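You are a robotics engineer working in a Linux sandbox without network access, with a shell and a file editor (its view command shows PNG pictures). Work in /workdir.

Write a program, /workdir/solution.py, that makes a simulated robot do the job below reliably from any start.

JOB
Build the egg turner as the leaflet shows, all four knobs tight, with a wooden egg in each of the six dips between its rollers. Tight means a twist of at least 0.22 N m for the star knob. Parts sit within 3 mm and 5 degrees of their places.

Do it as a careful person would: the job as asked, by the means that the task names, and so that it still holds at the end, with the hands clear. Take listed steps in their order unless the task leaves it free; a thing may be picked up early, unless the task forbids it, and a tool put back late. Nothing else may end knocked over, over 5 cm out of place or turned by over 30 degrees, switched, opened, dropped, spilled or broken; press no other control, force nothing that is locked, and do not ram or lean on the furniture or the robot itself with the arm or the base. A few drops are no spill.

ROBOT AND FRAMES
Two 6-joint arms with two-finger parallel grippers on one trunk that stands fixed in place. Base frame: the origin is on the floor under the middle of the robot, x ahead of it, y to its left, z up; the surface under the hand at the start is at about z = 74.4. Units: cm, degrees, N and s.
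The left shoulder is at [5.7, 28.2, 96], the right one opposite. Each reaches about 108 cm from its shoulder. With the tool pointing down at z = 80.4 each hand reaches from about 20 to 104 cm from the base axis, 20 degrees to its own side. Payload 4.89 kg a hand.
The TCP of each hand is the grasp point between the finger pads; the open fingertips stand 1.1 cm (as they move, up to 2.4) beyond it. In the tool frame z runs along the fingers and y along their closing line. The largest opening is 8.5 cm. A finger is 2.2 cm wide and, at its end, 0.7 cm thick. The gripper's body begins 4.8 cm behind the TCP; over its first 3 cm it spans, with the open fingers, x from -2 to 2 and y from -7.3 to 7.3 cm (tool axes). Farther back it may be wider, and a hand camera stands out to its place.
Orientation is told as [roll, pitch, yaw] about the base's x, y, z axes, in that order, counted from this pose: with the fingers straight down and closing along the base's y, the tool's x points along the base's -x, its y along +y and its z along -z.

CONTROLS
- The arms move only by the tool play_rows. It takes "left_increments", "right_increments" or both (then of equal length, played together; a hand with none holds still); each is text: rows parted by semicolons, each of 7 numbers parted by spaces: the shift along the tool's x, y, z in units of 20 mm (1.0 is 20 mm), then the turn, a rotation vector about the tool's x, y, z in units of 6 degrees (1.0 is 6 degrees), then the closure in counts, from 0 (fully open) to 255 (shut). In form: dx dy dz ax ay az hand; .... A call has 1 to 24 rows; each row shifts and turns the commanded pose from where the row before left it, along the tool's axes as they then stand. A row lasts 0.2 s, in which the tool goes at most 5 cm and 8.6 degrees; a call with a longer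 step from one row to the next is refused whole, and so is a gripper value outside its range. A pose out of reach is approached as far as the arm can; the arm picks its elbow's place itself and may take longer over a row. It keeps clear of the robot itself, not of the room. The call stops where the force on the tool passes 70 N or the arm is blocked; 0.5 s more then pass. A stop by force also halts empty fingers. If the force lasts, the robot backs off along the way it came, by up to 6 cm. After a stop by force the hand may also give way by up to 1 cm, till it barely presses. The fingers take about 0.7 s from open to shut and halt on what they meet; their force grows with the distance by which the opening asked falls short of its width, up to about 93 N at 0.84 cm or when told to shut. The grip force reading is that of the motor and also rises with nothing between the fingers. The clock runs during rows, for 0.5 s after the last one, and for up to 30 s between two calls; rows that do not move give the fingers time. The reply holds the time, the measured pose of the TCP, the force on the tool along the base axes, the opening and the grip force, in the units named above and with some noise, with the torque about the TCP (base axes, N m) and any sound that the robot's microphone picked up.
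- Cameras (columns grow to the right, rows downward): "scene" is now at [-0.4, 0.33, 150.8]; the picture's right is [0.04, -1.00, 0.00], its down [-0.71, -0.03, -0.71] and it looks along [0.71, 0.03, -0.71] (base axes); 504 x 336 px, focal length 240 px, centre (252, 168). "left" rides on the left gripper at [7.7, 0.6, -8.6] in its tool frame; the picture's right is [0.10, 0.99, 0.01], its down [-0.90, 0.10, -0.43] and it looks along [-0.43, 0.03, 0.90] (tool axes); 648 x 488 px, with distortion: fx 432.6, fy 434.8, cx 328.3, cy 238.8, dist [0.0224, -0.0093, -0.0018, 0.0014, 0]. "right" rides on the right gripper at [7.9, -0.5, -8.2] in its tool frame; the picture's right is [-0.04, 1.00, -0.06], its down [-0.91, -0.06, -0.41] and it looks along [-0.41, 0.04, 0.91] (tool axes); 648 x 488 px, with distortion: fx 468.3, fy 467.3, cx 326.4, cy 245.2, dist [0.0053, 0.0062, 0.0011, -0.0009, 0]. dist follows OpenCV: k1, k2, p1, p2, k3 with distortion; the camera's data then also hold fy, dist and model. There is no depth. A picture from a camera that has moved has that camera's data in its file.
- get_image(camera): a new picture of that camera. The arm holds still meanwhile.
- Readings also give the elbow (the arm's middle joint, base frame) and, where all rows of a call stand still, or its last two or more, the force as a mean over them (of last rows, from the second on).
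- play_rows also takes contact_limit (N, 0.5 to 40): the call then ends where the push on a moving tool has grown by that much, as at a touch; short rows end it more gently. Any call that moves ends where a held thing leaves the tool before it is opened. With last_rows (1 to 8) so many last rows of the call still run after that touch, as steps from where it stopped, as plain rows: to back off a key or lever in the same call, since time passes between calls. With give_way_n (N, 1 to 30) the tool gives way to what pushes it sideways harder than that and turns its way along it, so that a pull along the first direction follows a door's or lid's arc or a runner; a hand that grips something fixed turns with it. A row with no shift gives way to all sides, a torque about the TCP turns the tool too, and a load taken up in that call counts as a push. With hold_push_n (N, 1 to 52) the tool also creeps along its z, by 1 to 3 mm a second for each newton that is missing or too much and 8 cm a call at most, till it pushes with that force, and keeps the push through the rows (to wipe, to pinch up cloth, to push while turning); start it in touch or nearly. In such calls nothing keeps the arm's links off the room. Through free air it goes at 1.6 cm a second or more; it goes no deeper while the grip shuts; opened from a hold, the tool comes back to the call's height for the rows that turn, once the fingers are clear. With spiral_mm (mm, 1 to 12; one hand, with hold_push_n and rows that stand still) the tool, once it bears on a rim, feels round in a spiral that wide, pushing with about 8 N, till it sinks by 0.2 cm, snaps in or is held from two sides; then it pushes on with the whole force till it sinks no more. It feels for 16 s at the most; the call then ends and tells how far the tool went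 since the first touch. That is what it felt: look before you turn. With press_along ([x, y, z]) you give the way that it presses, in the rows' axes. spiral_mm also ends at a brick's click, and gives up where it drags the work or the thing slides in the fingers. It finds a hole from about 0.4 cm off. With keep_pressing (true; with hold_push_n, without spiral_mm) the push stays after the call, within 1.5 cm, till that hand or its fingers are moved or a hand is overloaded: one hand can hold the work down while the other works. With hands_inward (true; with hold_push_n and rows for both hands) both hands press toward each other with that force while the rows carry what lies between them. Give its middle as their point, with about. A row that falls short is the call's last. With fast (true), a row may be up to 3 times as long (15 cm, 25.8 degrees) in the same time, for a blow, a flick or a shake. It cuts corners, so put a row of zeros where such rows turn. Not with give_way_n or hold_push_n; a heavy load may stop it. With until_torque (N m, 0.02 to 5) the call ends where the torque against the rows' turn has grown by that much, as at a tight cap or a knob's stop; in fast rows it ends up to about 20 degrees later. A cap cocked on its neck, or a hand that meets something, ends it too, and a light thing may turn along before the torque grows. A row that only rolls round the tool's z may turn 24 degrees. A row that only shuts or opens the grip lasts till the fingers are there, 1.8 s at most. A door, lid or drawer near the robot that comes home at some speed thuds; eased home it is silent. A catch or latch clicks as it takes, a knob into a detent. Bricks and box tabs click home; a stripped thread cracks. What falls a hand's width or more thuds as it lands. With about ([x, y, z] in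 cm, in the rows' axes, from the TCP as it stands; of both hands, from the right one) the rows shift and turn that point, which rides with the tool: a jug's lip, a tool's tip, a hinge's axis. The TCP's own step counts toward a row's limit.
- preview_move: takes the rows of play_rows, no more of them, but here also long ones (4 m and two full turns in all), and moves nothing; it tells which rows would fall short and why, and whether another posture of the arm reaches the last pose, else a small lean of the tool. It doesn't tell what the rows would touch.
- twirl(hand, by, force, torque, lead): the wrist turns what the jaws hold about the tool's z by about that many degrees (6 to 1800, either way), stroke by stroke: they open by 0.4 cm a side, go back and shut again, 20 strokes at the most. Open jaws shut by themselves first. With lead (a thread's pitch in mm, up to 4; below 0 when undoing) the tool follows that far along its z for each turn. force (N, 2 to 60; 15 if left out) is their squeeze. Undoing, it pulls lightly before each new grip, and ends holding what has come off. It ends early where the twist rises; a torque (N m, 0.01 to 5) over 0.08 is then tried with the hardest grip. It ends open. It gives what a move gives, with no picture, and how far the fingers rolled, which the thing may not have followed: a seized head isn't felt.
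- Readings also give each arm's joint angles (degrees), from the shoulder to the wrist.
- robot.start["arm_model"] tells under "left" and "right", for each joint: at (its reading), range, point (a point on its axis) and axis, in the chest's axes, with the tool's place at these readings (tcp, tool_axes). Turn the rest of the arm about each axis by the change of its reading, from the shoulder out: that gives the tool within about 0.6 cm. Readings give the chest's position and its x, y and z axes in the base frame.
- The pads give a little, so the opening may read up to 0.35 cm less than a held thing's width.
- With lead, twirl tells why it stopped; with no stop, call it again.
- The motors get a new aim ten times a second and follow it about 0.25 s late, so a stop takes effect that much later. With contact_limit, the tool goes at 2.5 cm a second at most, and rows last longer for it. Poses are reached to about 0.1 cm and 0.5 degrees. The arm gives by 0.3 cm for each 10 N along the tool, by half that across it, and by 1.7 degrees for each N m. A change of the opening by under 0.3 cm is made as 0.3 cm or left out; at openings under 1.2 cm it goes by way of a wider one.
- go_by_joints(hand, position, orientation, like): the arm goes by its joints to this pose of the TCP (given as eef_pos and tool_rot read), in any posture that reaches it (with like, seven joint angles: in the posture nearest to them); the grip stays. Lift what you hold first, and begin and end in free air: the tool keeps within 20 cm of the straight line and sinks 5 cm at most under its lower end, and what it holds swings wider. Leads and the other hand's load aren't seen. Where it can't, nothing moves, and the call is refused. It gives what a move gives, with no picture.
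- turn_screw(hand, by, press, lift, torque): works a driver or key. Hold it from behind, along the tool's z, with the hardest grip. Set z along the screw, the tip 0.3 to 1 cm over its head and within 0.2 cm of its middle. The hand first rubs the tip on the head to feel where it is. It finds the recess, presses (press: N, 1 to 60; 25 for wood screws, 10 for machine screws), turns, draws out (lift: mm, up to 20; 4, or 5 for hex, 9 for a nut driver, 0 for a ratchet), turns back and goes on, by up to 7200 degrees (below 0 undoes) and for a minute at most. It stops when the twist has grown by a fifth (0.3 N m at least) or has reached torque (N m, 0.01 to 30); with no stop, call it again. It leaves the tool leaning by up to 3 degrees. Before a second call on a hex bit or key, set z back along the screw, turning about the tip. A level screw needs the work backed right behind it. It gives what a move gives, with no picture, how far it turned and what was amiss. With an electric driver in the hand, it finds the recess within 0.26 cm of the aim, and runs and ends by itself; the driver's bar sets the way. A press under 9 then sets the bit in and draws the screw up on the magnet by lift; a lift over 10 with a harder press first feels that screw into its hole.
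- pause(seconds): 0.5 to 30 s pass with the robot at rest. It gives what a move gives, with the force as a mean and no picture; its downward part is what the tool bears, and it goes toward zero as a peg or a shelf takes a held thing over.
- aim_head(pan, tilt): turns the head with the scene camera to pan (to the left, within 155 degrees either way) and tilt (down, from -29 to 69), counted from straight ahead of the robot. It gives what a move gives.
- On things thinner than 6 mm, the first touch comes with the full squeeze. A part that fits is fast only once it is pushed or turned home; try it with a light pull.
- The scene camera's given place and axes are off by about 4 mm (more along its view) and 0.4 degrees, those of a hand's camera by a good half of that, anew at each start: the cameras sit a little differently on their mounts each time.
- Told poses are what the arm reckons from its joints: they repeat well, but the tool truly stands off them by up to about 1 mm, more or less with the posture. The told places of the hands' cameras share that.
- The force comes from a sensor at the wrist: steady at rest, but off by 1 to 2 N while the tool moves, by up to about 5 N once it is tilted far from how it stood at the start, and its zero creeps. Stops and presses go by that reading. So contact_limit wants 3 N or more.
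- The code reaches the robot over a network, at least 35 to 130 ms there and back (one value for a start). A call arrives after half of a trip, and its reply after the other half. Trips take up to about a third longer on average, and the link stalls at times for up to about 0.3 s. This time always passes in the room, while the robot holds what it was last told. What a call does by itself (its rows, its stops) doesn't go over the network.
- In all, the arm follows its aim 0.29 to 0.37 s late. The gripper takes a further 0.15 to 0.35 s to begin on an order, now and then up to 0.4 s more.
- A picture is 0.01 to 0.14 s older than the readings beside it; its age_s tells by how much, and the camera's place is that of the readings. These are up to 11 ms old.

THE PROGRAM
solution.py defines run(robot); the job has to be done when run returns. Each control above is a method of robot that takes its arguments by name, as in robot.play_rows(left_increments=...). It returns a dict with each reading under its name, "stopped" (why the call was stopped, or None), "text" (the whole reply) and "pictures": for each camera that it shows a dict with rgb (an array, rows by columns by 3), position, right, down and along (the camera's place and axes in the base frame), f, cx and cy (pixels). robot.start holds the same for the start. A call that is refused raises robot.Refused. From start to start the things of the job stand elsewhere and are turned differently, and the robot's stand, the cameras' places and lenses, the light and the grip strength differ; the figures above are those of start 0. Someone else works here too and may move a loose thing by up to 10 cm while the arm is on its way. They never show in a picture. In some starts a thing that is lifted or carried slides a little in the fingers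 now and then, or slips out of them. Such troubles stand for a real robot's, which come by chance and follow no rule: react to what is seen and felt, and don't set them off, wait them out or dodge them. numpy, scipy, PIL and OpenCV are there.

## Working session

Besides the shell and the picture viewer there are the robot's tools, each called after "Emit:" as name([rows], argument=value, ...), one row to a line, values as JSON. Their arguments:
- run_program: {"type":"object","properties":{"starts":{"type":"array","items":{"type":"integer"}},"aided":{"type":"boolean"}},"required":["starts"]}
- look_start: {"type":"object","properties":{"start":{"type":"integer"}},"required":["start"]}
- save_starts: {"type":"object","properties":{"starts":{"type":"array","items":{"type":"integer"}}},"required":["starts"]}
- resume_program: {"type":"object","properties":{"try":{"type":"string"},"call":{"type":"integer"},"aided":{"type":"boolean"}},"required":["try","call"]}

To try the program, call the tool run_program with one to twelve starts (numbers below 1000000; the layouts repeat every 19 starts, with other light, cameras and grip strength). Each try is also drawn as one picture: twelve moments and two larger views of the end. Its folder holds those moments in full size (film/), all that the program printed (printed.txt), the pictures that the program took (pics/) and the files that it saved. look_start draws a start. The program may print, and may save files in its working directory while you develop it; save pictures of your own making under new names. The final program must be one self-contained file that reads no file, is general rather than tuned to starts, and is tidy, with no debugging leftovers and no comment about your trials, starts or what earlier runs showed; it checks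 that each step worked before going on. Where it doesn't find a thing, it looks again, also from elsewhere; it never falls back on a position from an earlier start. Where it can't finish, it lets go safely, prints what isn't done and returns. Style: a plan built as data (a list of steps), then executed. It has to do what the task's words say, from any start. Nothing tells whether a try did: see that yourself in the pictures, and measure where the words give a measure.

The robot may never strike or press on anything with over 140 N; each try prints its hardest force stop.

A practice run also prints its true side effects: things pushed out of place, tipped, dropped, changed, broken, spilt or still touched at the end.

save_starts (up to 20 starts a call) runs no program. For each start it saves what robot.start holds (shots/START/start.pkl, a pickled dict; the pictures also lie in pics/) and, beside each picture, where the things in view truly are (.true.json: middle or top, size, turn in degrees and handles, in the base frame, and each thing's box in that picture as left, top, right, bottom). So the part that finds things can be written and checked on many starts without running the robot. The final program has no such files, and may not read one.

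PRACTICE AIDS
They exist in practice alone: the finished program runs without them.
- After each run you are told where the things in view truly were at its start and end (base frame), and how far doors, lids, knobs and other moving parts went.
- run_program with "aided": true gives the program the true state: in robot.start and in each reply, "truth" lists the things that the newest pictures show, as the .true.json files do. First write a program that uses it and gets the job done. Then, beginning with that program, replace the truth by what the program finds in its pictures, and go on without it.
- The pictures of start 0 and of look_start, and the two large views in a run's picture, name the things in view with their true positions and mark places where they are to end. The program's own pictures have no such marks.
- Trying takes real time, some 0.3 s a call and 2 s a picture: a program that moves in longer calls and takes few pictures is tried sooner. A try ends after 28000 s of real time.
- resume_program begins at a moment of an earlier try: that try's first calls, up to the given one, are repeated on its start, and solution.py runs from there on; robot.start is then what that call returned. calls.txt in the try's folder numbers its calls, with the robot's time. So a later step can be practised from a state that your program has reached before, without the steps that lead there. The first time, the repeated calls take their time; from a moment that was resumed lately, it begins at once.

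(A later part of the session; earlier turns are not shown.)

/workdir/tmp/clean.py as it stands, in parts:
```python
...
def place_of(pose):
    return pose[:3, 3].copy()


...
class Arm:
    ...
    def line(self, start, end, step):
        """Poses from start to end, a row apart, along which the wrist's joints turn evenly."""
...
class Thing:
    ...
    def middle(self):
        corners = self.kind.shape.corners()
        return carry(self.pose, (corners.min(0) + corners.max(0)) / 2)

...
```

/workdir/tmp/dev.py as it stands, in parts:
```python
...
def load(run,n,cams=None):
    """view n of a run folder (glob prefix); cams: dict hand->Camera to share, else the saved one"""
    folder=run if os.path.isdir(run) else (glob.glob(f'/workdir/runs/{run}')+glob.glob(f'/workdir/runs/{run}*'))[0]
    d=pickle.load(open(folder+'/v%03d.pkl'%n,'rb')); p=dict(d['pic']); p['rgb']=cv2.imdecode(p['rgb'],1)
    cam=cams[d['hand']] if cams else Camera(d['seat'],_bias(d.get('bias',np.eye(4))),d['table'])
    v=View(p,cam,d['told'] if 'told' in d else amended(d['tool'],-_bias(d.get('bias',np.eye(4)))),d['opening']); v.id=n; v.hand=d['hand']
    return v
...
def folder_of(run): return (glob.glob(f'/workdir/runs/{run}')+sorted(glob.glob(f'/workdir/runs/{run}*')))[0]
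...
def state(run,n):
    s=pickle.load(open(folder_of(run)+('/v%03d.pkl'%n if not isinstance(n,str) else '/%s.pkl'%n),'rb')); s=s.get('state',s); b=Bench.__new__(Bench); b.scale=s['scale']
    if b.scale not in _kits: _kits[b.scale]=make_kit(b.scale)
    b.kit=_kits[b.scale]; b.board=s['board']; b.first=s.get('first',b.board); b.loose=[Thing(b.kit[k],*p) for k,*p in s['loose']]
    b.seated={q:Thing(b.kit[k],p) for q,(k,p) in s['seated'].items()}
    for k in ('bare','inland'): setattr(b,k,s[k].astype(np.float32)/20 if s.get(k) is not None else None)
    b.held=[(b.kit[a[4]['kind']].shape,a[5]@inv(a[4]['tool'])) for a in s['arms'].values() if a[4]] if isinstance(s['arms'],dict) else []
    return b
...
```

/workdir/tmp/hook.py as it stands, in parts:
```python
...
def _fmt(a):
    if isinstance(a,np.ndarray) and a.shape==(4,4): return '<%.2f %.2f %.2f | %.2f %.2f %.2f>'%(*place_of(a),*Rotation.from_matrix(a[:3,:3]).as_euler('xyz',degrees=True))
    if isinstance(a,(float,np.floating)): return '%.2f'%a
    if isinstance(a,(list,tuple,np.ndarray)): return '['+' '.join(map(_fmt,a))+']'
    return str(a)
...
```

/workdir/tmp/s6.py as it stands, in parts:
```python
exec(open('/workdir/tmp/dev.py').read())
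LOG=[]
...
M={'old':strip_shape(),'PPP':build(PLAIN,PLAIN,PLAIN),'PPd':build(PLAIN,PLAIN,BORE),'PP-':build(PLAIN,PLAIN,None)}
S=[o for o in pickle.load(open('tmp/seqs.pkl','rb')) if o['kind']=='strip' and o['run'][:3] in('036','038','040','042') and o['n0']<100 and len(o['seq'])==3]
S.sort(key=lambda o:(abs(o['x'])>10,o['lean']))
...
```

```bash
cd /workdir && cat > tmp/s7.py <<'E'
exec(open('/workdir/tmp/dev.py').read())
S=[o for o in pickle.load(open('tmp/seqs.pkl','rb')) if o['run'][:3]=='042' and o['kind'] in('strip','rail') and o['n0']<100]
for o in S:
    run=o['run']; n=o['seq'][-1]; line='%s %5s %3d %3d %s'%(run[-3:],o['kind'],o['x'],o['lean'],'M' if o['res']>1.2 else ' ')
    for n in (o['seq'][0],o['seq'][-1]):
        d=pickle.load(open(folder_of(run)+'/v%03d.pkl'%n,'rb')); b=state(run,n)
        sh,p=b.held[0]; c=Thing(b.kit[o['kind']],p).middle(); t=min(d['truth'],key=lambda t:np.linalg.norm(np.array(t['centre'])-c))
        line+=' | '+_fmt((np.array(t['centre'])-c))+' t%s'%t.get('tilt')
    tb=[t for t in d['truth'] if 'board' in t['name']]
    if tb: line+='  board '+_fmt((np.array(tb[0]['centre'])-place_of(b.board))[:2])
    print(line.replace('0.','.'))
E
python3 tmp/s7.py; grep -h "in hand" runs/03[68]_*/printed.txt runs/04[02]_*/printed.txt | tr -d '<>' | awk '{x=$7;z=$9;p=$12; if(x*x>.09||z*z>.09||p*p>9) print}' | wc -l;  for d in runs/038_* runs/04[02]_*; do [ $d = runs/042_start173 ] && continue; tr -d '<>' < $d/printed.txt | awk -v d=$d '/ hold /{k=$4} /in hand/{x=$7;z=$9;p=$12; if(x*x>.09||z*z>.09||p*p>9) print substr(d,15),k,$2,$5,$6,$7,$8,$9,$12}'; done
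```

```text
172  rail  -7   0   | [-.09 .09 -.15] t1 | [-.06 .03 -.15] t0  board [-.09 .08]
172  rail -10   0   | [-.07 .12 -.17] t0 | [-.08 -.02 -.12] t0  board [-.01 .04]
172 strip   6  -6   | [-.07 .10 -.11] t0 | [-.06 .07 -.12] t0  board [-.01 .05]
172 strip  12   0 M | [-.01 .19 -1.03] t4 | [-.06 .14 -.58] t2  board [-.01 .04]
173  rail -11   0   | [.02 .19 .09] t0 | [-.02 .15 -.03] t0  board [-.03 .09]
173  rail   8 -12   | [-.05 .11 .10] t0 | [-.07 .11 .06] t0  board [-.06 .08]
173 strip -13   0   | [-.05 .13 .03] t1 | [-.09 .19 -.12] t0  board [-.04 .09]
173 strip  -6 -12 M | [-.09 .16 .19] t0 | [-.02 .38 .08] t0  board [-.02 .02]
173 strip  -6 -12 M | [-.08 .17 .04] t0 | [-.04 .51 .48] t0  board [-.03 .04]
174  rail  12   0   | [.05 .02 -.17] t1 | [-.03 -.11 -.05] t0  board [.00 -.03]
174  rail   8  -6   | [.08 -.06 -.12] t0 | [.06 -.07 -.09] t0  board [-.01 -.06]
174 strip -14   0   | [.01 .03 -.21] t0 | [.12 -.04 -.15] t0  board [.03 -.03]
174 strip  -7 -12 M | [.05 .12 .07] t0 | [.05 .27 .29] t0  board [.02 -.03]
174 strip  -7 -12   | [.05 -.05 .01] t0 | [.06 .02 .01] t0  board [.02 -.05]
175  rail   7   0 M | [-.02 -.06 .05] t0 | [-.14 .07 -.07] t0  board [-.09 -.01]
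175  rail -11   0   | [-.08 .10 -.50] t2 | [-.04 -.01 -.07] t0  board [-.04 .02]
175 strip  -6   0   | [-.01 .18 -.18] t0 | [-.02 .06 -.25] t0  board [-.05 -.02]
175 strip -13   0   | [-.05 .14 -.52] t1 | [-.03 .02 -.13] t0  board [-.04 .00]
176  rail  -7   0   | [.07 -.03 -.03] t0 | [.04 -.04 -.06] t0  board [-.07 -.02]
176  rail  11   0   | [.06 -.02 -.04] t0 | [.05 -.03 -.08] t0  board [.03 -.03]
176 strip  -6  -6   | [.00 -.03 -.03] t0 | [.02 -.02 -.11] t0  board [-.02 -.07]
176 strip -13   0   | [.07 .02 -.08] t1 | [-.02 .05 -.09] t1  board [.03 -.04]
178  rail  10   0   | [-.04 -.10 -.03] t0 | [-.10 -.00 -.06] t0  board [.02 -.05]
178  rail -11 -12   | [-.02 -.07 .10] t0 | [-.04 -.16 .03] t0  board [-.03 -.05]
178 strip -12   0   | [-.06 .14 -.16] t0 | [-.07 -.06 -.11] t0  board [-.07 -.07]
178 strip -12 -12 M | [.00 -.08 .05] t0 | [.01 -.25 -.00] t0  board [-.04 -.02]
180  rail  -7   0   | [.09 .13 .18] t0 | [.07 .03 .15] t0  board [.07 .00]
180 strip -13   0   | [.00 .11 .14] t0 | [.04 .10 -.00] t0  board [-.04 .07]
180 strip -13   0   | [.02 .14 .02] t0 | [.03 .15 .03] t0  board [-.04 .11]
181  rail  -7   0   | [-.04 .05 -.02] t0 | [.00 .02 -.01] t0  board [.00 .03]
181  rail  10   0   | [-.03 .09 .01] t0 | [-.03 .04 -.02] t0  board [.01 .00]
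181 strip  -5   6   | [-.03 .08 .02] t0 | [.03 .01 -.01] t0  board [-.02 .02]
181 strip -12   0   | [-.03 .13 -.08] t0 | [.03 .11 -.01] t0  board [-.01 .03]
182  rail   7   0   | [-.07 .18 -.01] t0 | [-.20 .10 .01] t0  board [-.00 .07]
182  rail  11   0   | [-.02 .15 -.26] t2 | [-.06 .19 -.03] t0  board [-.03 .06]
182 strip  -5   6   | [-.05 .16 -.12] t0 | [-.09 .08 -.10] t0  board [-.12 .14]
182 strip  12   0   | [-.11 .16 -.08] t0 | [-.06 .23 -.12] t0  board [-.12 .15]
184  rail  -7   0   | [.08 .05 .02] t0 | [.03 -.02 .01] t0  board [.03 -.06]
184  rail  10   0   | [.09 .03 .03] t0 | [.00 -.01 .04] t0  board [.07 -.02]
184 strip   6  -6   | [.08 -.03 .09] t1 | [.09 .03 -.01] t0  board [.07 -.01]
184 strip -12   0   | [.05 -.01 -.08] t0 | [.08 .01 -.09] t0  board [.04 -.01]
185  rail -10   0   | [.05 .09 .10] t1 | [-.01 .16 -.09] t0  board [-.01 .07]
185  rail   7   0   | [-.02 .05 .05] t0 | [-.06 .09 -.01] t0  board [.01 .10]
185 strip -12   0   | [-.05 .13 -.04] t0 | [-.01 .21 -.00] t0  board [-.01 .09]
185 strip  -5  -6   | [.01 .15 -.15] t0 | [.05 .12 -.06] t0  board [.01 .07]
186  rail   7   0   | [-.06 .02 .04] t0 | [.00 .06 .00] t0  board [-.00 .06]
186  rail  11 -30   | [.03 .11 .07] t0 | [.01 .09 .04] t0  board [.04 .05]
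186 strip   6  -6   | [-.03 .05 .03] t0 | [-.01 .10 -.42] t4  board [-.06 .10]
186 strip  13 -24   | [-.06 .13 -.03] t0 | [.00 .14 -.04] t0  board [-.05 .01]
88
116 roller v37 0.98 111 -0.04 0.02 0.07 4.80
116 roller v43 0.99 116 0.04 -0.06 0.02 -3.48
119 roller v34 0.97 118 0.12 -0.01 0.31 -0.47
119 roller v40 0.96 122 0.13 0.05 0.38 -0.75
119 roller v46 0.85 125 0.07 -0.01 0.40 -0.11
119 egg v141 0.70 14 -0.36 0.00 0.06 0.00
127 egg v126 0.65 15 -0.50 0.02 -0.06 0.00
129 bar v142 0.96 108 0.33 -0.02 0.36 3.92
129 bar v143 0.47 107 0.32 0.00 0.01 0.00
154 rail v16 0.85 172 -0.40 -0.20 0.11 4.91
155 bar v117 0.87 86 -0.24 0.00 0.31 0.00
159 roller v46 0.96 76 0.04 0.00 0.04 -4.20
169 rail v16 0.84 141 -0.04 -0.01 0.09 3.26
169 strip v58 1.00 126 -0.02 0.02 0.05 8.21
169 bar v101 0.87 88 -0.15 0.00 0.37 0.00
170 rail v22 0.73 174 -0.03 0.01 0.04 4.43
170 knob v65 0.82 22 0.04 -0.01 0.67 0.00
172 strip v58 0.99 118 -0.02 0.03 -0.01 3.97
174 strip v65 0.76 74 -0.15 0.00 0.32 0.00
174 strip v70 0.96 109 -0.04 0.05 -0.33 -0.01
174 strip v73 0.96 112 -0.03 0.04 -0.33 -0.11
174 strip v76 0.96 107 -0.04 0.06 -0.33 -0.15
174 strip v79 0.95 109 -0.04 0.05 -0.34 0.04
175 knob v103 0.84 22 0.10 -0.00 0.31 0.00
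182 egg v139 0.83 13 -0.31 0.02 -0.01 0.00
182 egg v140 0.93 13 -0.37 0.02 -0.02 0.00
185 egg v138 0.88 16 -0.12 -0.00 0.32 0.00
186 egg v164 0.81 14 0.44 0.00 0.01 0.00
186 egg v165 0.92 15 0.45 0.01 0.01 0.00
```

```bash
cd /workdir && ls && wc -l src/* && cat src/00_head.py src/10_shapes.py
```

```text
drift.sh
fin.py
mk.py
pics
runs
shots
show.py
solution.py
src
start0
sum.sh
tmp
tq.sh
  108 src/00_head.py
  138 src/10_shapes.py
  250 src/20_vision.py
  196 src/30_arm.py
  156 src/40_parts.py
  234 src/50_bench.py
  234 src/60_holds.py
  526 src/70_job.py
   91 src/80_plan.py
 1933 total
"""Build the egg turner from its leaflet and lay a wooden egg in each dip.

The parts are found with the hand cameras, by colour first and then by fitting
edge models. PLAN, at the end of the file, lists the steps in the leaflet's order.
Units are cm, degrees and N; a pose is a 4 x 4 matrix in the base frame.
"""
import itertools
from collections import Counter
from dataclasses import dataclass, field, replace
from functools import cached_property, lru_cache

import cv2
import numpy as np
from scipy.spatial import ConvexHull
from scipy.spatial.transform import Rotation


class Trouble(Exception):
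    """A step did not go as it should."""


# ---------------------------------------------------------------- poses

def shift(x=0.0, y=0.0, z=0.0):
    pose = np.eye(4)
    pose[:3, 3] = x, y, z
    return pose


def turn(roll=0.0, pitch=0.0, yaw=0.0):
    pose = np.eye(4)
    pose[:3, :3] = Rotation.from_euler("xyz", [roll, pitch, yaw], degrees=True).as_matrix()
    return pose


def twist(step):
    """The pose made of a shift and a rotation vector (six numbers)."""
    pose = shift(*step[:3])
    pose[:3, :3] = Rotation.from_rotvec(step[3:6], degrees=True).as_matrix()
    return pose


def amended(pose, step):
    """The pose, shifted and turned on the spot by six numbers in the base's axes."""
    return shift(*place_of(pose)) @ twist(step) @ shift(*-place_of(pose)) @ pose


def rotation_vector(pose):
    return Rotation.from_matrix(pose[:3, :3]).as_rotvec(degrees=True)


def angle_between(a, b):
    return np.linalg.norm(rotation_vector(a @ inv(b)))


def inv(pose):
    return np.linalg.inv(pose)


def carry(pose, points):
    return np.asarray(points, float) @ pose[:3, :3].T + pose[:3, 3]


def place_of(pose):
    return pose[:3, 3].copy()


def yaw_of(pose):
    return np.degrees(np.arctan2(pose[1, 0], pose[0, 0]))


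def tilt_of(pose):
    return np.degrees(np.arccos(np.clip(pose[2, 2], -1, 1)))


def levelled(pose):
    return shift(*place_of(pose)) @ turn(yaw=yaw_of(pose))


def scaled(pose, scale):
    return shift(*((scale - 1) * place_of(pose))) @ pose


def raised(pose, by):
    return shift(z=by) @ pose


def at_height(pose, z):
    return raised(pose, z - pose[2, 3])


def apart(a, b):
    """The level distance between two poses."""
    return np.hypot(*(a[:2, 3] - b[:2, 3]))


def wrap(angle, period=360.0):
    return (angle + period / 2) % period - period / 2


def unit(vectors):
    vectors = np.asarray(vectors, float)
    return vectors / (np.linalg.norm(vectors, axis=-1, keepdims=True) + 1e-12)


DOWN = np.diag([-1.0, 1.0, -1.0, 1.0])  # the tool at roll = pitch = yaw = 0


# ---------------------------------------------------------------- edge models

TABLE, PALE, WHITE, WOOD, BLUE, RED, BLACK, PLAIN, BORE = range(9)  # the tones of surfaces


@dataclass
class Solid:
    """A convex body: its corners, and the planes that bound it."""
    points: np.ndarray
    planes: np.ndarray
    black: bool

    def moved(self, pose, scale):
        return Solid(carry(pose, scale * self.points), self.planes * [1, 1, 1, scale] @ inv(pose), self.black)


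def hull(points, black=False):
    points = np.array(points, float)
    return Solid(points, np.unique(ConvexHull(points).equations.round(6), axis=0), black)


@dataclass
class Shape:
    """Points on a thing's edges, and the solids that hide what is behind them.

    A row of edges holds a point, its tangent, the normals of its two faces, whether
    the edge also shows when both faces are in view, and the first face's tone.
    """
    edges: np.ndarray = field(default_factory=lambda: np.zeros((0, 14)))
    solids: list = field(default_factory=list)

    def __add__(self, other):
        return Shape(np.vstack([self.edges, other.edges]), self.solids + other.solids)

    def moved(self, pose, scale=1.0):
        edges = self.edges.copy()
        edges[:, :3] = carry(pose, scale * edges[:, :3])
        for k in (3, 6, 9):
            edges[:, k:k + 3] = edges[:, k:k + 3] @ pose[:3, :3].T
        return Shape(edges, [solid.moved(pose, scale) for solid in self.solids])

    def bulk(self):
        return Shape(solids=self.solids)

    def corners(self):
        return np.vstack([solid.points for solid in self.solids])

    def near(self, point, radius):
        """The solids within a distance of the point."""
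        return Shape(solids=[solid for solid in self.solids if (solid.planes @ [*point, 1]).max() < radius])

    @cached_property
    def planes(self):
        rows = [solid.planes for solid in self.solids]
        return np.vstack(rows), np.cumsum([0] + [len(planes) for planes in rows[:-1]])

    def distance(self, points):
        """About how far the nearest of the points is from the solids."""
        planes, starts = self.planes
        return np.maximum.reduceat(planes @ np.c_[points, np.ones(len(points))].T, starts).min()

    def seen_from(self, eye):
        """The edges that show from a point. Black edges do not show against a black solid."""
        sight = eye - self.edges[:, :3]
        first = (sight * self.edges[:, 6:9]).sum(1) > 0
        second = (sight * self.edges[:, 9:12]).sum(1) > 0
        edges = self.edges[(first != second) | (first & (self.edges[:, 12] > 0))]
        for solid in self.solids:
            normals, offsets = solid.planes[:, :3], solid.planes[:, 3] + 0.04
            start, end = edges[:, :3] @ normals.T + offsets, normals @ eye + offsets
            cut = start / (start - end + 1e-12)
            behind = -0.2 * solid.black * (edges[:, 13] == BLACK)
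            enters = np.where(start > end, cut, -1).max(1).clip(behind)
            leaves = np.where(start < end, cut, 1).min(1).clip(None, 1)
            edges = edges[enters >= leaves]
        return edges


def edge(a, b, first, second, crease, tone, spacing=0.4):
    a, b = np.array(a, float), np.array(b, float)
    count = max(1, int(np.linalg.norm(b - a) / spacing + 0.37))
    return [[*(a + (b - a) * (k + 0.5) / count), *unit(b - a), *first, *second, crease, tone]
            for k in range(count)]


def block(x0, x1, y0, y1, z0, z1):
    return Shape(solids=[hull(list(itertools.product((x0, x1), (y0, y1), (z0, z1))))])


def prism(outline, low, high, tone, crease=False, top_only=False):
    """The edges of an anticlockwise outline drawn out along z."""
    corners = np.array(outline, float)
    ahead = unit(np.roll(corners, -1, 0) - corners)
    sides = np.c_[ahead[:, 1], -ahead[:, 0], np.zeros(len(ahead))]
    rows = []
    for k, (a, b) in enumerate(zip(corners, np.roll(corners, -1, 0))):
        rows += edge([*a, high], [*b, high], (0, 0, 1), sides[k], crease, tone)
        if not top_only:
            rows += edge([*a, low], [*b, low], sides[k], (0, 0, -1), False, tone)
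            if np.cross(sides[k - 1], sides[k])[2] > 0:
                rows += edge([*a, low], [*a, high], sides[k - 1], sides[k], False, tone)
    return Shape(np.array(rows))


def oblong(x, y):
    return [(-x, -y), (x, -y), (x, y), (-x, y)]


def ring(count, phase=0.0):
    angles = (np.arange(count) + phase) * 2 * np.pi / count
    return np.c_[np.cos(angles), np.sin(angles)]


def lathe(profile, tone, facets=36):
    """A thing turned about z; the profile lists (z, radius) upward."""
    rows, solids = [], []
    spokes, before, after = ring(facets), ring(facets, -0.5), ring(facets, 0.5)
    for (z0, r0), (z1, r1) in zip(profile, profile[1:]):
        out, up = unit([z1 - z0, r0 - r1])
        for spoke, a, b in zip(spokes, before, after):
            rows += edge([*(r0 * spoke), z0], [*(r1 * spoke), z1],
                         [*(out * a), up], [*(out * b), up], False, tone)
        solids.append(hull([[*(r * s), z] for z, r in ((z0, r0), (z1, r1)) for s in ring(12)], tone == BLACK))
    for (z, r), (z1, r1), way in ((profile[0], profile[1], -1), (profile[-1], profile[-2], 1)):
        out, up = unit([abs(z1 - z), way * (r1 - r)])
        for x, y in ring(int(8 + 10 * r)):
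            rows.append([r * x, r * y, z, -y, x, 0, 0, 0, way, out * x, out * y, up, False, tone])
    return Shape(np.array(rows), solids)


def bore(x, low, high, radius, tone):
    """The rims of an upright hole; of a deep, dark one only the upper rim shows."""
    rows = []
    for c, s in ring(28):
        rows.append([x + radius * c, radius * s, high, -s, c, 0, 0, 0, 1, -c, -s, 0, tone == BORE, tone])
        if tone != BORE:
            rows.append([x + radius * c, radius * s, low, -s, c, 0, -c, -s, 0, 0, 0, -1, False, tone])
    return Shape(np.array(rows))
```

```bash
cd /workdir && cat tmp/s6.py; cat tmp/ed.py; cat mk.py; cat fin.py; cat sum.sh; cat tq.sh
```

```text
exec(open('/workdir/tmp/dev.py').read())
LOG=[]
def note(*a): LOG.append(a)
def rim(x,z,r,tone,up=True):
    return Shape(np.array([[x+r*c,r*s,z,-s,c,0,0,0,1,-c,-s,0,1,tone] if up else [x+r*c,r*s,z,-s,c,0,-c,-s,0,0,0,-1,0,tone] for c,s in ring(28)]))
def build(t1,t2,t3):
    shape = prism(oblong(14.81, .897), 0.05, 1.07, BLUE) + block(0.42 - STUD_X, STUD_X - 0.42, -0.86, 0.86, 0.05, 1.0)
    for half in (turn(), turn(yaw=180)):
        s=block(-14.77, 14.77, 0.42, 0.86, 0.05, 1.0) + block(STUD_X + 0.42, 14.77, -0.86, 0.86, 0.05, 1.0)+ rim(STUD_X,.98,.383,t1)
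        if t2 is not None: s+=rim(STUD_X,.085,.383,t2,False)
        if t3 is not None: s+=rim(STUD_X,1.1,.478,t3)
        shape+=s.moved(half)
    return shape
M={'old':strip_shape(),'PPP':build(PLAIN,PLAIN,PLAIN),'PPd':build(PLAIN,PLAIN,BORE),'PP-':build(PLAIN,PLAIN,None)}
S=[o for o in pickle.load(open('tmp/seqs.pkl','rb')) if o['kind']=='strip' and o['run'][:3] in('036','038','040','042') and o['n0']<100 and len(o['seq'])==3]
S.sort(key=lambda o:(abs(o['x'])>10,o['lean']))
class A: pass
R={k:[] for k in M}
for o in S:
    run=o['run']; n=o['seq'][1]; b=state(run,n)
    d=pickle.load(open(folder_of(run)+'/v%03d.pkl'%n,'rb'))['state']; h=[a[4] for a in d['arms'].values() if a[4]][0]
    d0=pickle.load(open(folder_of(run)+'/v%03d.pkl'%(n-1),'rb'))['state']; h0=[a[4] for a in d0['arms'].values() if a[4]][0]
    bf=state(run,o['n0']+1); th=min((t for t in bf.loose if t.kind.name=='strip'),key=lambda t:apart(t.pose,h['origin']))
    F=[load(run,o['n0']+k) for k in (1,2)]; v=load(run,n); clear=v.clear.copy()
    line='%s %3d %3d %s'%(run[-3:],o['x'],o['lean'],'M' if o['res']>1.2 else ' ')
    for k,sh in M.items():
        kind=replace(b.kit['strip'],shape=sh.moved(np.eye(4),b.scale)); p=th.pose
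        for f in F: p=fit_shape(kind.shape,p,[f],np.array(kind.slack)/8,axes=levelled(p)).pose
        tool0=inv(p)@h['origin']@h['tool']; res=[]
        for dx in (0,.15,-.15,.4,-.4):
            arm=A(); arm.pose=amended(v.tool,v.camera.bias); v.clear=clear.copy()
            hold=Hold(arm,kind,None,shift(dx)@tool0,0); Job.check_hold(None,hold,v,kind.held)
            res.append((*place_of(tool0-hold.tool),LOG[-1][1]))
        R[k].append(res); res=np.array(res)
        line+=' | %5.2f %5.2f %5.2f s%.2f %s'%(*res[0],''.join('.' if abs(e-res[0,0])<.04 else 'X' for e in res[1:,0]))
    print(line.replace('0.','.')) if o['res']>1.2 or 'X' in line[40:] else 0
for k in M:
    r=np.array(R[k]); print(k,'mean',r[:,0].mean(0),'std',r[:,0].std(0),'big',(np.abs(r[:,0,0])>.1).sum(),'lost',(np.abs(r[:,1:,0]-r[:,:1,0])>.04).sum(0),len(r))
import glob
def _f(n): return glob.glob(f'/workdir/src/{n}*.py')[0]
def rep(n,a,b):
    s=open(_f(n)).read(); assert s.count(a)==1,(s.count(a),a); open(_f(n),'w').write(s.replace(a,b))
def between(n,a,b,new):
    s=open(_f(n)).read(); i=s.index(a); j=s.index(b,i) if b else len(s); open(_f(n),'w').write(s[:i]+new+s[j:])
#!/usr/bin/env python3
"""mk.py [--ck runs/X/ckN.pkl] [extra.py | code ...] : build a development solution.py"""
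import sys,glob,base64,zlib
a=sys.argv[1:]; s=''.join(open(f).read() for f in sorted(glob.glob('/workdir/src/*.py')))+open('/workdir/tmp/hook.py').read()
if a and a[0]=='--ck':
    s+='\n_CK=%r\n'%base64.b64encode(zlib.compress(open(glob.glob(a[1])[0],'rb').read()))
    s+='def resumed(robot):\n    job=Job(robot); _restore(job,_pk.loads(_zl.decompress(_b64.b64decode(_CK)))); return job\n'
    s+='def run(robot):\n    job=resumed(robot); job.carry_out(PLAN); job.stand_down()\n'; a=a[2:]
for f in a: s+='\n'+(open(f).read() if f.endswith('.py') else f+'\n')
s+='\nrun=guarded(run)\n'
open('/workdir/solution.py','w').write(s); compile(s,'solution.py','exec')
#!/usr/bin/env python3
"""build the clean solution.py from src"""
import glob,re,ast,sys
s=''.join(open(f).read() for f in sorted(glob.glob('/workdir/src/*.py')))
s=re.sub(r'(?m)^ *(note\(.*\)|thing\.score = score|self\.scored = finds)\n','',s)
s=s.replace('touched = arm.feel','arm.feel').replace('''            weight = self.weigh() - tare
            if weight > force:''','''            if self.weigh() - tare > force:''')
s=re.sub(r'\n+(# -{20})',r'\n\n\n\1',s)
assert 'note(' not in s
t=ast.parse(s)
loads={n.id for n in ast.walk(t) if isinstance(n,ast.Name) and isinstance(n.ctx,ast.Load)}|{n.attr for n in ast.walk(t) if isinstance(n,ast.Attribute) and isinstance(n.ctx,ast.Load)}
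for n in ast.walk(t):
    if isinstance(n,ast.FunctionDef):
        if n.name not in loads and not n.name.startswith('__') and n.name!='run': print('unused def',n.name)
        L={m.id for m in ast.walk(n) if isinstance(m,ast.Name) and isinstance(m.ctx,ast.Load)}
        for v in {m.id for m in ast.walk(n) if isinstance(m,ast.Name) and isinstance(m.ctx,ast.Store)}|{a.arg for a in n.args.args}:
            if v not in L and v not in('_',): print('unused',v,'in',n.name)
    if isinstance(n,ast.Name) and isinstance(n.ctx,ast.Store) and n.id not in loads and n.id!='_': print('unused name',n.id)
    if isinstance(n,ast.Attribute) and isinstance(n.ctx,ast.Store) and n.attr not in loads: print('unused attr',n.attr)
    if isinstance(n,ast.alias) and (n.asname or n.name) not in loads: print('unused import',n.name)
import builtins
stores={n.id for n in ast.walk(t) if isinstance(n,ast.Name) and not isinstance(n.ctx,ast.Load)}|{n.arg for n in ast.walk(t) if isinstance(n,ast.arg)}|{n.name for n in ast.walk(t) if isinstance(n,(ast.FunctionDef,ast.ClassDef,ast.ExceptHandler))}|{n.asname or n.name for n in ast.walk(t) if isinstance(n,ast.alias)}|set(dir(builtins))
for v in {n.id for n in ast.walk(t) if isinstance(n,ast.Name)}-stores: print('UNDEFINED',v)
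for i,l in enumerate(s.split('\n')):
    if len(l)>120: print('long',i+1)
open(sys.argv[1] if len(sys.argv)>1 else '/workdir/solution.py','w').write(s); print(s.count('\n'),'lines')
#!/bin/bash
for d in /workdir/runs/$1*; do echo "== $(basename $d) $(grep CHECKPOINT $d/printed.txt | tail -1 | cut -c1-70)"; grep -E -B1 "Setback" $d/printed.txt | grep -v '^--' | cut -c1-130; grep -E "OFF COURSE|Not done|nudge [a-z]* \[|is built" $d/printed.txt | cut -c1-150 | head -12; grep -A30 CRASH $d/printed.txt | grep -v '^ *$' | tail -6; done
#!/bin/bash
for d in /workdir/runs/$1*; do echo "== $(basename $d)"; awk '/ stroke /{printf "%s %s %s: ",$1,$4,$5; on=1} /   torque/{printf "%s ", $4} / tight /{printf "| h=%s w=%s ",$4,$5; done=1} / board .*</{if(done){print $(NF-6),$(NF-5),$NF; done=0}}' $d/printed.txt | sed 's/0\././g' | cut -c1-230; done
```

```bash
cd /workdir && cat src/20_vision.py src/30_arm.py
```

```text
# ---------------------------------------------------------------- pictures

# How each tone looks: measures of colour, counted from the table's, and where each goes from no to yes.
NOT_BLUE = ("warm", -0.34, -0.18)
LOOKS = {
    TABLE: [("red", 0.14, 0.07), ("light", -1.2, -0.8), ("light", 0.4, 0.25), NOT_BLUE],
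    PALE: [("light", 0.0, 0.3), ("warm", 0.42, 0.3), ("purple", 0.03, 0.13), NOT_BLUE],
    WHITE: [("light", -0.5, -0.2), ("warm", 0.36, 0.24), ("purple", 0.06, 0.16), NOT_BLUE],
    WOOD: [("warm", 0.2, 0.36), ("red", 0.12, 0.26), ("red", 0.85, 0.7)],
    BLUE: [("warm", -0.18, -0.34)],
    RED: [("red", 0.55, 0.8)],
    BLACK: [("shade", -0.5, -0.8), ("warm", -0.3, -0.15), ("warm", 0.4, 0.25)],
    PLAIN: [],
    BORE: [],
}


def ramp(values, zero, one):
    return np.clip((values - zero) / (one - zero), 0, 1)


def tip_length(opening):
    """How far the fingertips stand beyond the TCP."""
    return np.sqrt(5.7 ** 2 - (opening / 2 - 0.63) ** 2) - 3.3


def finger_solids(opening):
    """Corner points of the fingers and their links, in the tool frame."""
    half, tip = opening / 2, tip_length(opening)
    pad = [(half - 0.1, tip + 0.1), (half + 0.8, tip + 0.1), (half + 1.8, tip - 1.0),
           (half + 2.0, tip - 4.0), (half - 0.1, tip - 4.0)]
    link = [(half - 0.1, tip - 3.6), (half + 3.4, tip - 3.6), (half + 4.5, -7.0), (0.3, -7.0)]
    return [np.array([(x, side * y, z) for x in (-width, width) for y, z in outline])
            for side in (-1, 1) for outline, width in ((pad, 1.3), (link, 2.1))]


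@dataclass
class Camera:
    """What is learnt about a hand's camera, and by it about the arm."""
    seat: np.ndarray = field(default_factory=shift)                # its true pose, counted from the told one
    bias: np.ndarray = field(default_factory=lambda: np.zeros(6))  # amends the tool's pose as it is read
    table: np.ndarray = None                                       # the table's colour in it


class View:
    """A picture from a hand's camera, taken with the tool's pose reading as given."""

    def __init__(self, picture, camera, tool, opening):
        told = shift(*picture["position"])
        told[:3, :3] = np.array([picture[k] for k in ("right", "down", "along")]).T
        self.camera, self.tool, self.mount = camera, tool, inv(tool) @ told
        self.focal = np.array([picture["f"], picture.get("fy", picture["f"])])
        self.centre = np.array([picture["cx"], picture["cy"]])
        self.distortion = np.array(picture.get("dist", np.zeros(5)))
        self.rgb = cv2.GaussianBlur(np.asarray(picture["rgb"], np.float32), (0, 0), 0.7)
        self.clear = np.zeros(self.rgb.shape[:2], np.float32)
        self.clear[3:-3, 3:-3] = 1
        self.cover(carry(amended(tool, camera.bias), points) for points in finger_solids(opening))

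    @property
    def pose(self):
        return amended(self.tool, self.camera.bias) @ self.mount @ self.camera.seat

    def pixels(self, points):
        """The pixels of points that are given in the camera's frame."""
        depth = np.maximum(points[..., 2], 0.3)
        x, y = (np.clip(points[..., k] / depth, -9, 9) for k in (0, 1))
        k1, k2, p1, p2, k3 = self.distortion
        r2 = np.minimum(x * x + y * y, 1.5)
        gain = 1 + r2 * (k1 + r2 * (k2 + r2 * k3)) + 2 * (p1 * y + p2 * x)
        return np.stack([x * gain + p2 * r2, y * gain + p1 * r2], -1) * self.focal + self.centre

    def project(self, points):
        return self.pixels(carry(inv(self.pose), points))

    def cover(self, solids):
        """Leave out the pixels behind these convex sets of points."""
        for points in solids:
            hull = cv2.convexHull(self.project(points).round().astype(np.int32))
            cv2.fillConvexPoly(self.clear, hull, 0)
            cv2.polylines(self.clear, [hull], True, 0, 9)

    def likeness(self, colours, tone):
        """How much each of the colours looks like the tone, from 0 to 1."""
        logs = np.log(colours + 8) - self.camera.table
        red, blue, light = logs[..., 0] - logs[..., 1], logs[..., 2] - logs[..., 1], logs[..., 1]
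        measures = dict(red=red, light=light, warm=red - blue, purple=red + blue,
                        shade=light - 1.5 * np.clip(red + blue, 0, 0.25))
        return np.prod([ramp(measures[name], *limits) for name, *limits in LOOKS[tone]], 0)


def table_colour(views):
    """The logarithm of the table's colour; the table is the greenest large thing in view."""
    logs = np.log(np.vstack([view.rgb[view.clear > 0][::11] for view in views]) + 8)
    hues = logs - logs[:, 1:2]
    green = -hues[:, ::2].max(1)
    chosen = green > np.quantile(green, 0.85)
    for _ in range(3):
        chosen = np.linalg.norm(hues - np.median(hues[chosen], 0), axis=1) < 0.07
    return np.median(logs[chosen], 0)


def sample(image, pixels):
    pixels = pixels.astype(np.float32)
    return cv2.remap(image, pixels[..., 0], pixels[..., 1], cv2.INTER_LINEAR,
                     borderMode=cv2.BORDER_REPLICATE)


def match_edges(view, shape, to_camera, span):
    """Look for the shape's edges within span pixels of where they should show.

    Gives the model's points, their normals in the picture, the pixels found, and
    how sure each of them is.
    """
    edges = shape.seen_from(inv(to_camera)[:3, 3])
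    points, tones = edges[:, :3], edges[:, 13]
    at = view.pixels(carry(to_camera, points))
    keep = carry(to_camera, points)[:, 2] > 1
    if keep.any():
        keep &= sample(view.clear, at[None])[0] > 0.99
    if not keep.any():
        return np.zeros((0, 3)), np.zeros((0, 2)), np.zeros((0, 2)), np.zeros(0)
    edges, points, tones, at = edges[keep], points[keep], tones[keep], at[keep]
    along = unit(view.pixels(carry(to_camera, points + 0.02 * edges[:, 3:6])) - at)
    normal = along[:, ::-1] * [1, -1]
    outward = edges[:, 9:12] + edges[:, 6:9] * (edges[:, 12:13] == 0)
    normal *= np.sign(((view.pixels(carry(to_camera, points + 0.02 * outward)) - at) * normal).sum(1))[:, None]

    steps = np.arange(-span - 3, span + 3.1, 0.5)
    line = at[:, None] + steps[None, :, None] * normal[:, None]
    colour = sum(sample(view.rgb, line + k * along[:, None]) for k in (-1, 0, 1)) / 3
    like = np.zeros(line.shape[:2])
    for tone in np.unique(tones):
        like[tones == tone] = view.likeness(colour[tones == tone], tone)
    change = colour[:, 8:-4] - colour[:, 4:-8]
    grey = change.mean(2)
    slope = np.sqrt(grey ** 2 + 4 * ((change - grey[..., None]) ** 2).mean(2))
    inside, outside = like[:, :-12], like[:, 12:]
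    fitting = inside * (1 - 0.75 * outside)
    fitting[tones == PLAIN] = 1
    fitting[tones == BORE] = grey[tones == BORE] < 0
    fitting[tones == PALE] *= grey[tones == PALE] < 0
    peak = np.zeros(slope.shape, bool)
    peak[:, 1:-1] = (slope[:, 1:-1] >= slope[:, :-2]) & (slope[:, 1:-1] > slope[:, 2:])
    strength = peak * fitting * slope / (colour[:, 6:-6].mean(2) + 25)
    best = (strength * np.exp(-0.7 * (steps[6:-6] / span) ** 2)).argmax(1).clip(1, slope.shape[1] - 2)
    rows = np.arange(len(best))
    before, top, after = (slope[rows, best + k] for k in (-1, 0, 1))
    between = np.clip(0.25 * (before - after) / (before - 2 * top + after - 1e-6), -0.5, 0.5)
    found = at + (steps[6:-6][best] + between)[:, None] * normal
    return points, normal, found, ramp(strength[rows, best], 0.015, 0.06)


@dataclass
class Fit:
    pose: np.ndarray
    axes: np.ndarray
    support: float   # the share of the edges in view that were found in place
    count: int       # how many were in view
    scale: float
    seat: np.ndarray
    lean: np.ndarray


def fit_shape(shape, pose, views, slack, spans=(12, 6, 3, 2), axes=None):
    """Move the shape until its edges lie on those in the views.

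    slack tells how far each unknown may be off (0 holds it): the shift and the turn in the given
    axes or else the shape's own, its scale, the shift and the turn of the camera's seat, and the
    lean of the tool against its readings.
    """
    axes = pose if axes is None else axes
    within = inv(axes) @ pose
    pivots = [shift(*place_of(view.tool)) for view in views]
    cameras = [inv(pivot) @ view.pose for pivot, view in zip(pivots, views)]
    slack = np.r_[slack, np.zeros(15 - len(slack))]
    free = np.flatnonzero(slack)
    unknowns = np.zeros(15)

    def to_cameras(x):
        thing = axes @ twist(x[:6]) @ within @ np.diag([1 + x[6]] * 3 + [1])
        seat, lean = twist(x[7:13]), twist([0, 0, 0, *x[13:], 0])
        return [inv(pivot @ lean @ camera @ seat) @ thing for pivot, camera in zip(pivots, cameras)]

    def misses(x):
        return np.concatenate([((view.pixels(carry(to_camera, points)) - found) * normal).sum(1)
                               for view, to_camera, (points, normal, found, _)
                               in zip(views, to_cameras(x), matches)])

    for span in spans:
        matches = [match_edges(view, shape, to_camera, span)
                   for view, to_camera in zip(views, to_cameras(unknowns))]
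        sure = np.concatenate([match[3] for match in matches])
        for width in (0.7, 0.4, 0.25):
            miss = misses(unknowns)
            slopes = np.array([misses(unknowns + 1e-4 * np.eye(15)[k]) - miss for k in free]) / 1e-4
            weighted = slopes * sure / (1 + (miss / (width * span + 0.2)) ** 2) ** 2
            prior = 1 / slack[free] ** 2
            unknowns[free] -= np.linalg.solve(weighted @ slopes.T + np.diag(prior),
                                              weighted @ miss + prior * unknowns[free])
    support = (sure * ramp(np.abs(misses(unknowns)), spans[-1] + 0.5, spans[-1] / 2)).sum() / max(len(sure), 1)
    axes = axes @ twist(unknowns[:6])
    return Fit(axes @ within, axes, support, len(sure), 1 + unknowns[6], twist(unknowns[7:13]), unknowns[13:])


# ---------------------------------------------------------------- maps of the table

CELL = 0.25
MAP = np.stack(np.meshgrid(np.arange(48, 128, CELL), np.arange(-66, 82, CELL), indexing="ij"), -1)


def map_layers(views, tone, z):
    """For each view: a tone on the level plane at height z, and where that plane is seen."""
    points = np.dstack([MAP, np.full(MAP.shape[:2], z)])
    for view in views:
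        pixels = view.project(points)
        seen = sample(view.clear, pixels) > 0.5
        values = np.zeros(seen.shape, np.float32)
        values[seen] = view.likeness(sample(view.rgb, pixels)[seen], tone)
        yield np.array([values, seen])


def stencil(outline, yaw):
    corners = carry(turn(yaw=yaw), np.c_[outline, np.zeros(len(outline))])[:, 1::-1] / CELL
    half = int(np.linalg.norm(corners, axis=1).max()) + 2
    image = np.zeros((2 * half + 1,) * 2, np.uint8)
    cv2.fillPoly(image, [((corners + half) * 16).round().astype(np.int32)], 1, shift=4)
    return image.astype(np.float32) / image.sum()


def likely_poses(kind, views, z):
    """The places at height z where the views show the kind's colours, the best first: for each, its likely poses."""
    layers = {}
    for tone, height, _, _ in kind.patches:
        if (tone, height) not in layers:
            values, seen = sum(map_layers(views, tone, z + height))
            layers[tone, height] = values / (seen + 0.05)
    scores = np.dstack([sum(weight * cv2.filter2D(layers[tone, height], -1, stencil(outline, yaw))
                            for tone, height, weight, outline in kind.patches) for yaw in kind.yaws])
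    best = scores.max(2)
    while best.max() > 0.2:
        cell, yaws = np.unravel_index(best.argmax(), best.shape), []
        for score, yaw in sorted(zip(scores[cell], kind.yaws), reverse=True):
            if score > best[cell] - 0.15 and all(abs(wrap(yaw - other, kind.yaws.stop)) > 50 for other in yaws):
                yaws.append(yaw)
        poses = [shift(*MAP[cell], z) @ turn(yaw=yaw) for yaw in yaws[:3]]
        best[(np.abs((MAP - MAP[cell]) @ poses[0][:2, :2]) < kind.room).all(-1)] = -9
        yield poses
# ---------------------------------------------------------------- arms

WIDE_OPEN = 8.52
STRETCH = 81.0       # how far the wrist may get from the shoulder's axis
SPIN = 173.0         # how far the last joint may turn either way


def stance(x, y, z, lean=0.0, yaw=0.0):
    """A pose of the tool, pointing down or leaning ahead."""
    return shift(x, y, z) @ turn(0, -lean, yaw) @ DOWN


def backed(tool, by):
    """The tool's pose, drawn back as steeply upward as the pads allow."""
    return shift(*(by * unit([0, 0, 1] - tool[2, 1] * tool[:3, 1]))) @ tool


class Link:
    """The calls to the robot, and its last readings."""

    def __init__(self, robot):
        self.robot, self.reply = robot, robot.start

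    def call(self, control, **arguments):
        try:
            self.reply = getattr(self.robot, control)(**arguments)
        except self.robot.Refused as refusal:
            raise Trouble(f"{control} was refused: {refusal}") from refusal
        return self.reply


class Arm:
    """One arm with its gripper and camera. It keeps count of the commanded pose."""

    def __init__(self, link, name):
        self.link, self.name = link, name
        self.side = 1 if name == "left" else -1
        self.camera = Camera()
        self.aim = self.pose
        self.asked = WIDE_OPEN
        self.hold = None
        self.pressing = False
        self.rest = stance(49, 41 * self.side, 104, 46, -46 * self.side)  # out of the way, facing the board
        model = link.robot.start["arm_model"][name]
        points, axes = np.array(model["point"]), np.array(model["axis"])
        self.shoulder = points[0] + link.reply["chest position"]
        self.side_step = abs((points[5] - points[0]) @ axes[1])
        self.wrist_step = abs((points[6] - points[5]) @ axes[5])
        self.tool_length = abs((model["tcp"] - points[5]) @ axes[6])

    def reading(self, what):
        return self.link.reply[f"{self.name}_{what}"]

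    @property
    def told(self):
        return shift(*self.reading("eef_pos")) @ turn(*self.reading("tool_rot")) @ DOWN

    @property
    def pose(self):
        return amended(self.told, self.camera.bias)

    @property
    def opening(self):
        return self.reading("grip_width")

    def wrist(self, pose):
        return pose[:3, 3] - self.tool_length * pose[:3, 2]

    def posture(self, pose):
        """For a tool pose: the arm's stretch, and its heading and the wrist's pitch, cant and spin."""
        wrist = self.wrist(pose) - self.shoulder
        sideways = np.arcsin(min(1, self.side_step / np.hypot(*wrist[:2])))
        heading = np.arctan2(wrist[1], wrist[0]) + self.side * sideways
        plane = np.array([[np.cos(heading), np.sin(heading), 0], [0, 0, 1]])
        x, y, z = (plane @ pose[:3, :3]).T
        ahead = np.array([-z[1], z[0]]) / np.hypot(*z)
        stretch = np.hypot(*(plane @ wrist - self.wrist_step * ahead))
        cant = np.arctan2(pose[:2, 2] @ [-np.sin(heading), np.cos(heading)], np.hypot(*z))
        return stretch, np.degrees([heading, np.arctan2(z[0], -z[1]), cant, np.arctan2(-y @ ahead, -x @ ahead)])

    def reaches(self, pose):
        stretch, (_, pitch, cant, spin) = self.posture(pose)
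        return 25 < stretch < STRETCH and -80 < pitch < 115 and abs(cant) < 66 and abs(spin) < SPIN

    def within_reach(self, pose):
        """The pose, drawn level toward the shoulder as far as it has to be."""
        inward = unit((self.shoulder - self.wrist(pose)) * [1, 1, 0])
        while self.posture(pose)[0] > STRETCH + 0.35:
            pose = shift(*(0.1 * inward)) @ pose
        return pose

    def line(self, start, end, step):
        """Poses from start to end, a row apart, along which the wrist's joints turn evenly."""
        first, last = (np.r_[place_of(pose), self.posture(pose)[1]] for pose in (start, end))
        count = int(np.linalg.norm(place_of(end - start)) / step) + 1
        while True:
            poses = [self.within_reach(shift(x, y, z) @ turn(cant, -pitch, heading) @ turn(yaw=spin) @ DOWN)
                     for x, y, z, heading, pitch, cant, spin in np.linspace(first, last, count + 1)]
            longest = max(max(np.linalg.norm(place_of(a - b)) / 4.8, angle_between(a, b) / 8.3)
                          for a, b in zip(poses, poses[1:]))
            if longest <= 1:
                return poses[1:]
            count = int(count * longest) + 1

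    def path(self, waypoints, step):
        poses = [self.aim]
        for waypoint in waypoints:
            if len(poses) == 1 or not np.allclose(waypoint, poses[-1], atol=1e-3):
                poses += self.line(poses[-1], self.within_reach(waypoint), step)
        return poses[1:]

    def rows(self, poses):
        closure = int(round(np.clip((WIDE_OPEN - self.asked) * 30, 0, 255)))
        poses = [amended(pose, -self.camera.bias) for pose in [self.aim, *poses]]
        steps = [inv(a) @ b for a, b in zip(poses, poses[1:])]
        return "; ".join(" ".join(f"{v:.5f}" for v in (*place_of(step) / 2, *rotation_vector(step) / 6))
                         + f" {closure}" for step in steps)

    def play(self, poses, **options):
        """Play the poses as rows; tells why they were stopped, if they were."""
        for first in range(0, len(poses), 24):
            batch = poses[first:first + 24]
            options[f"{self.name}_increments"] = self.rows(batch)
            stopped = self.link.call("play_rows", **options)["stopped"]
            if np.linalg.norm(place_of(batch[-1] - self.pose)) > 1.5 or angle_between(batch[-1], self.pose) > 5:
                stopped = stopped or "it fell short"
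            self.aim = self.pose if stopped else batch[-1]
            if self.hold and ("left the tool" in (stopped or "") or self.opening < self.asked + 0.12):
                lost, self.hold = self.hold, None
                raise Trouble(f"the {lost.kind.name} slipped out of the fingers")
            if stopped:
                return stopped
        return None

    def recount(self):
        """Bring the count of the commanded pose in line with the readings; the hand has to be free."""
        off = np.r_[place_of(self.aim - self.pose), rotation_vector(self.aim @ inv(self.pose))]
        play = np.repeat([0.06, 0.28], 3)
        self.aim = amended(self.aim, np.clip(off, -play, play) - off)

    def go(self, *waypoints, step=4.0):
        """Move through free air."""
        stopped = self.play(self.path(waypoints, step))
        if stopped:
            raise Trouble(f"the {self.name} arm was stopped: {stopped}")
        self.recount()

    def feel(self, target, force, step):
        """Move until a touch; tells whether there was one."""
        return bool(self.play(self.path([target], step), contact_limit=force))

    def press(self, force):
        """Push along the tool, and keep the push while the other arm works."""
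        self.pressing = True
        self.play([self.aim] * 5, hold_push_n=force, keep_pressing=True)

    def weigh(self):
        """The downward force on the tool at rest."""
        self.link.call("pause", seconds=0.5)
        return -self.reading("mean force")[2]

    def torque(self, axis):
        """The torque on the tool about the upright line through a point."""
        lever = (place_of(self.pose) - axis) / 100
        return self.reading("ft_torque")[2] + np.cross(lever, self.reading("ft_force"))[2]

    def steady_torque(self, axis):
        """The same, as the mean of several readings at rest."""
        torques = []
        for _ in range(3):
            self.link.call("pause", seconds=0.5)
            torques.append(self.torque(axis))
        return np.mean(torques)

    def is_held_fast(self, tare, force, pulls, give=np.inf):
        """Pull the gripped part up by these ways. If it resists with the force within its give, go back and tell so."""
        start, height = self.aim, self.pose[2, 3]
        for pull in pulls:
            self.play([at_height(start, height + pull)])
            weight = self.weigh() - tare
            note("pull", pull, weight, self.pose[2, 3] - height)
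            if weight > force and self.pose[2, 3] < height + give:
                self.play([at_height(start, height)])
                return True
        return False

    def grip(self, opening, pose=None):
        self.asked = opening
        self.play([self.aim if pose is None else pose])
        return self.opening

    def look(self):
        """A view, once the arm has come to rest."""
        self.link.call("pause", seconds=0.5)
        picture = self.link.robot.get_image(camera=self.name)["pictures"][self.name]
        return View(picture, self.camera, self.told, self.opening)
```

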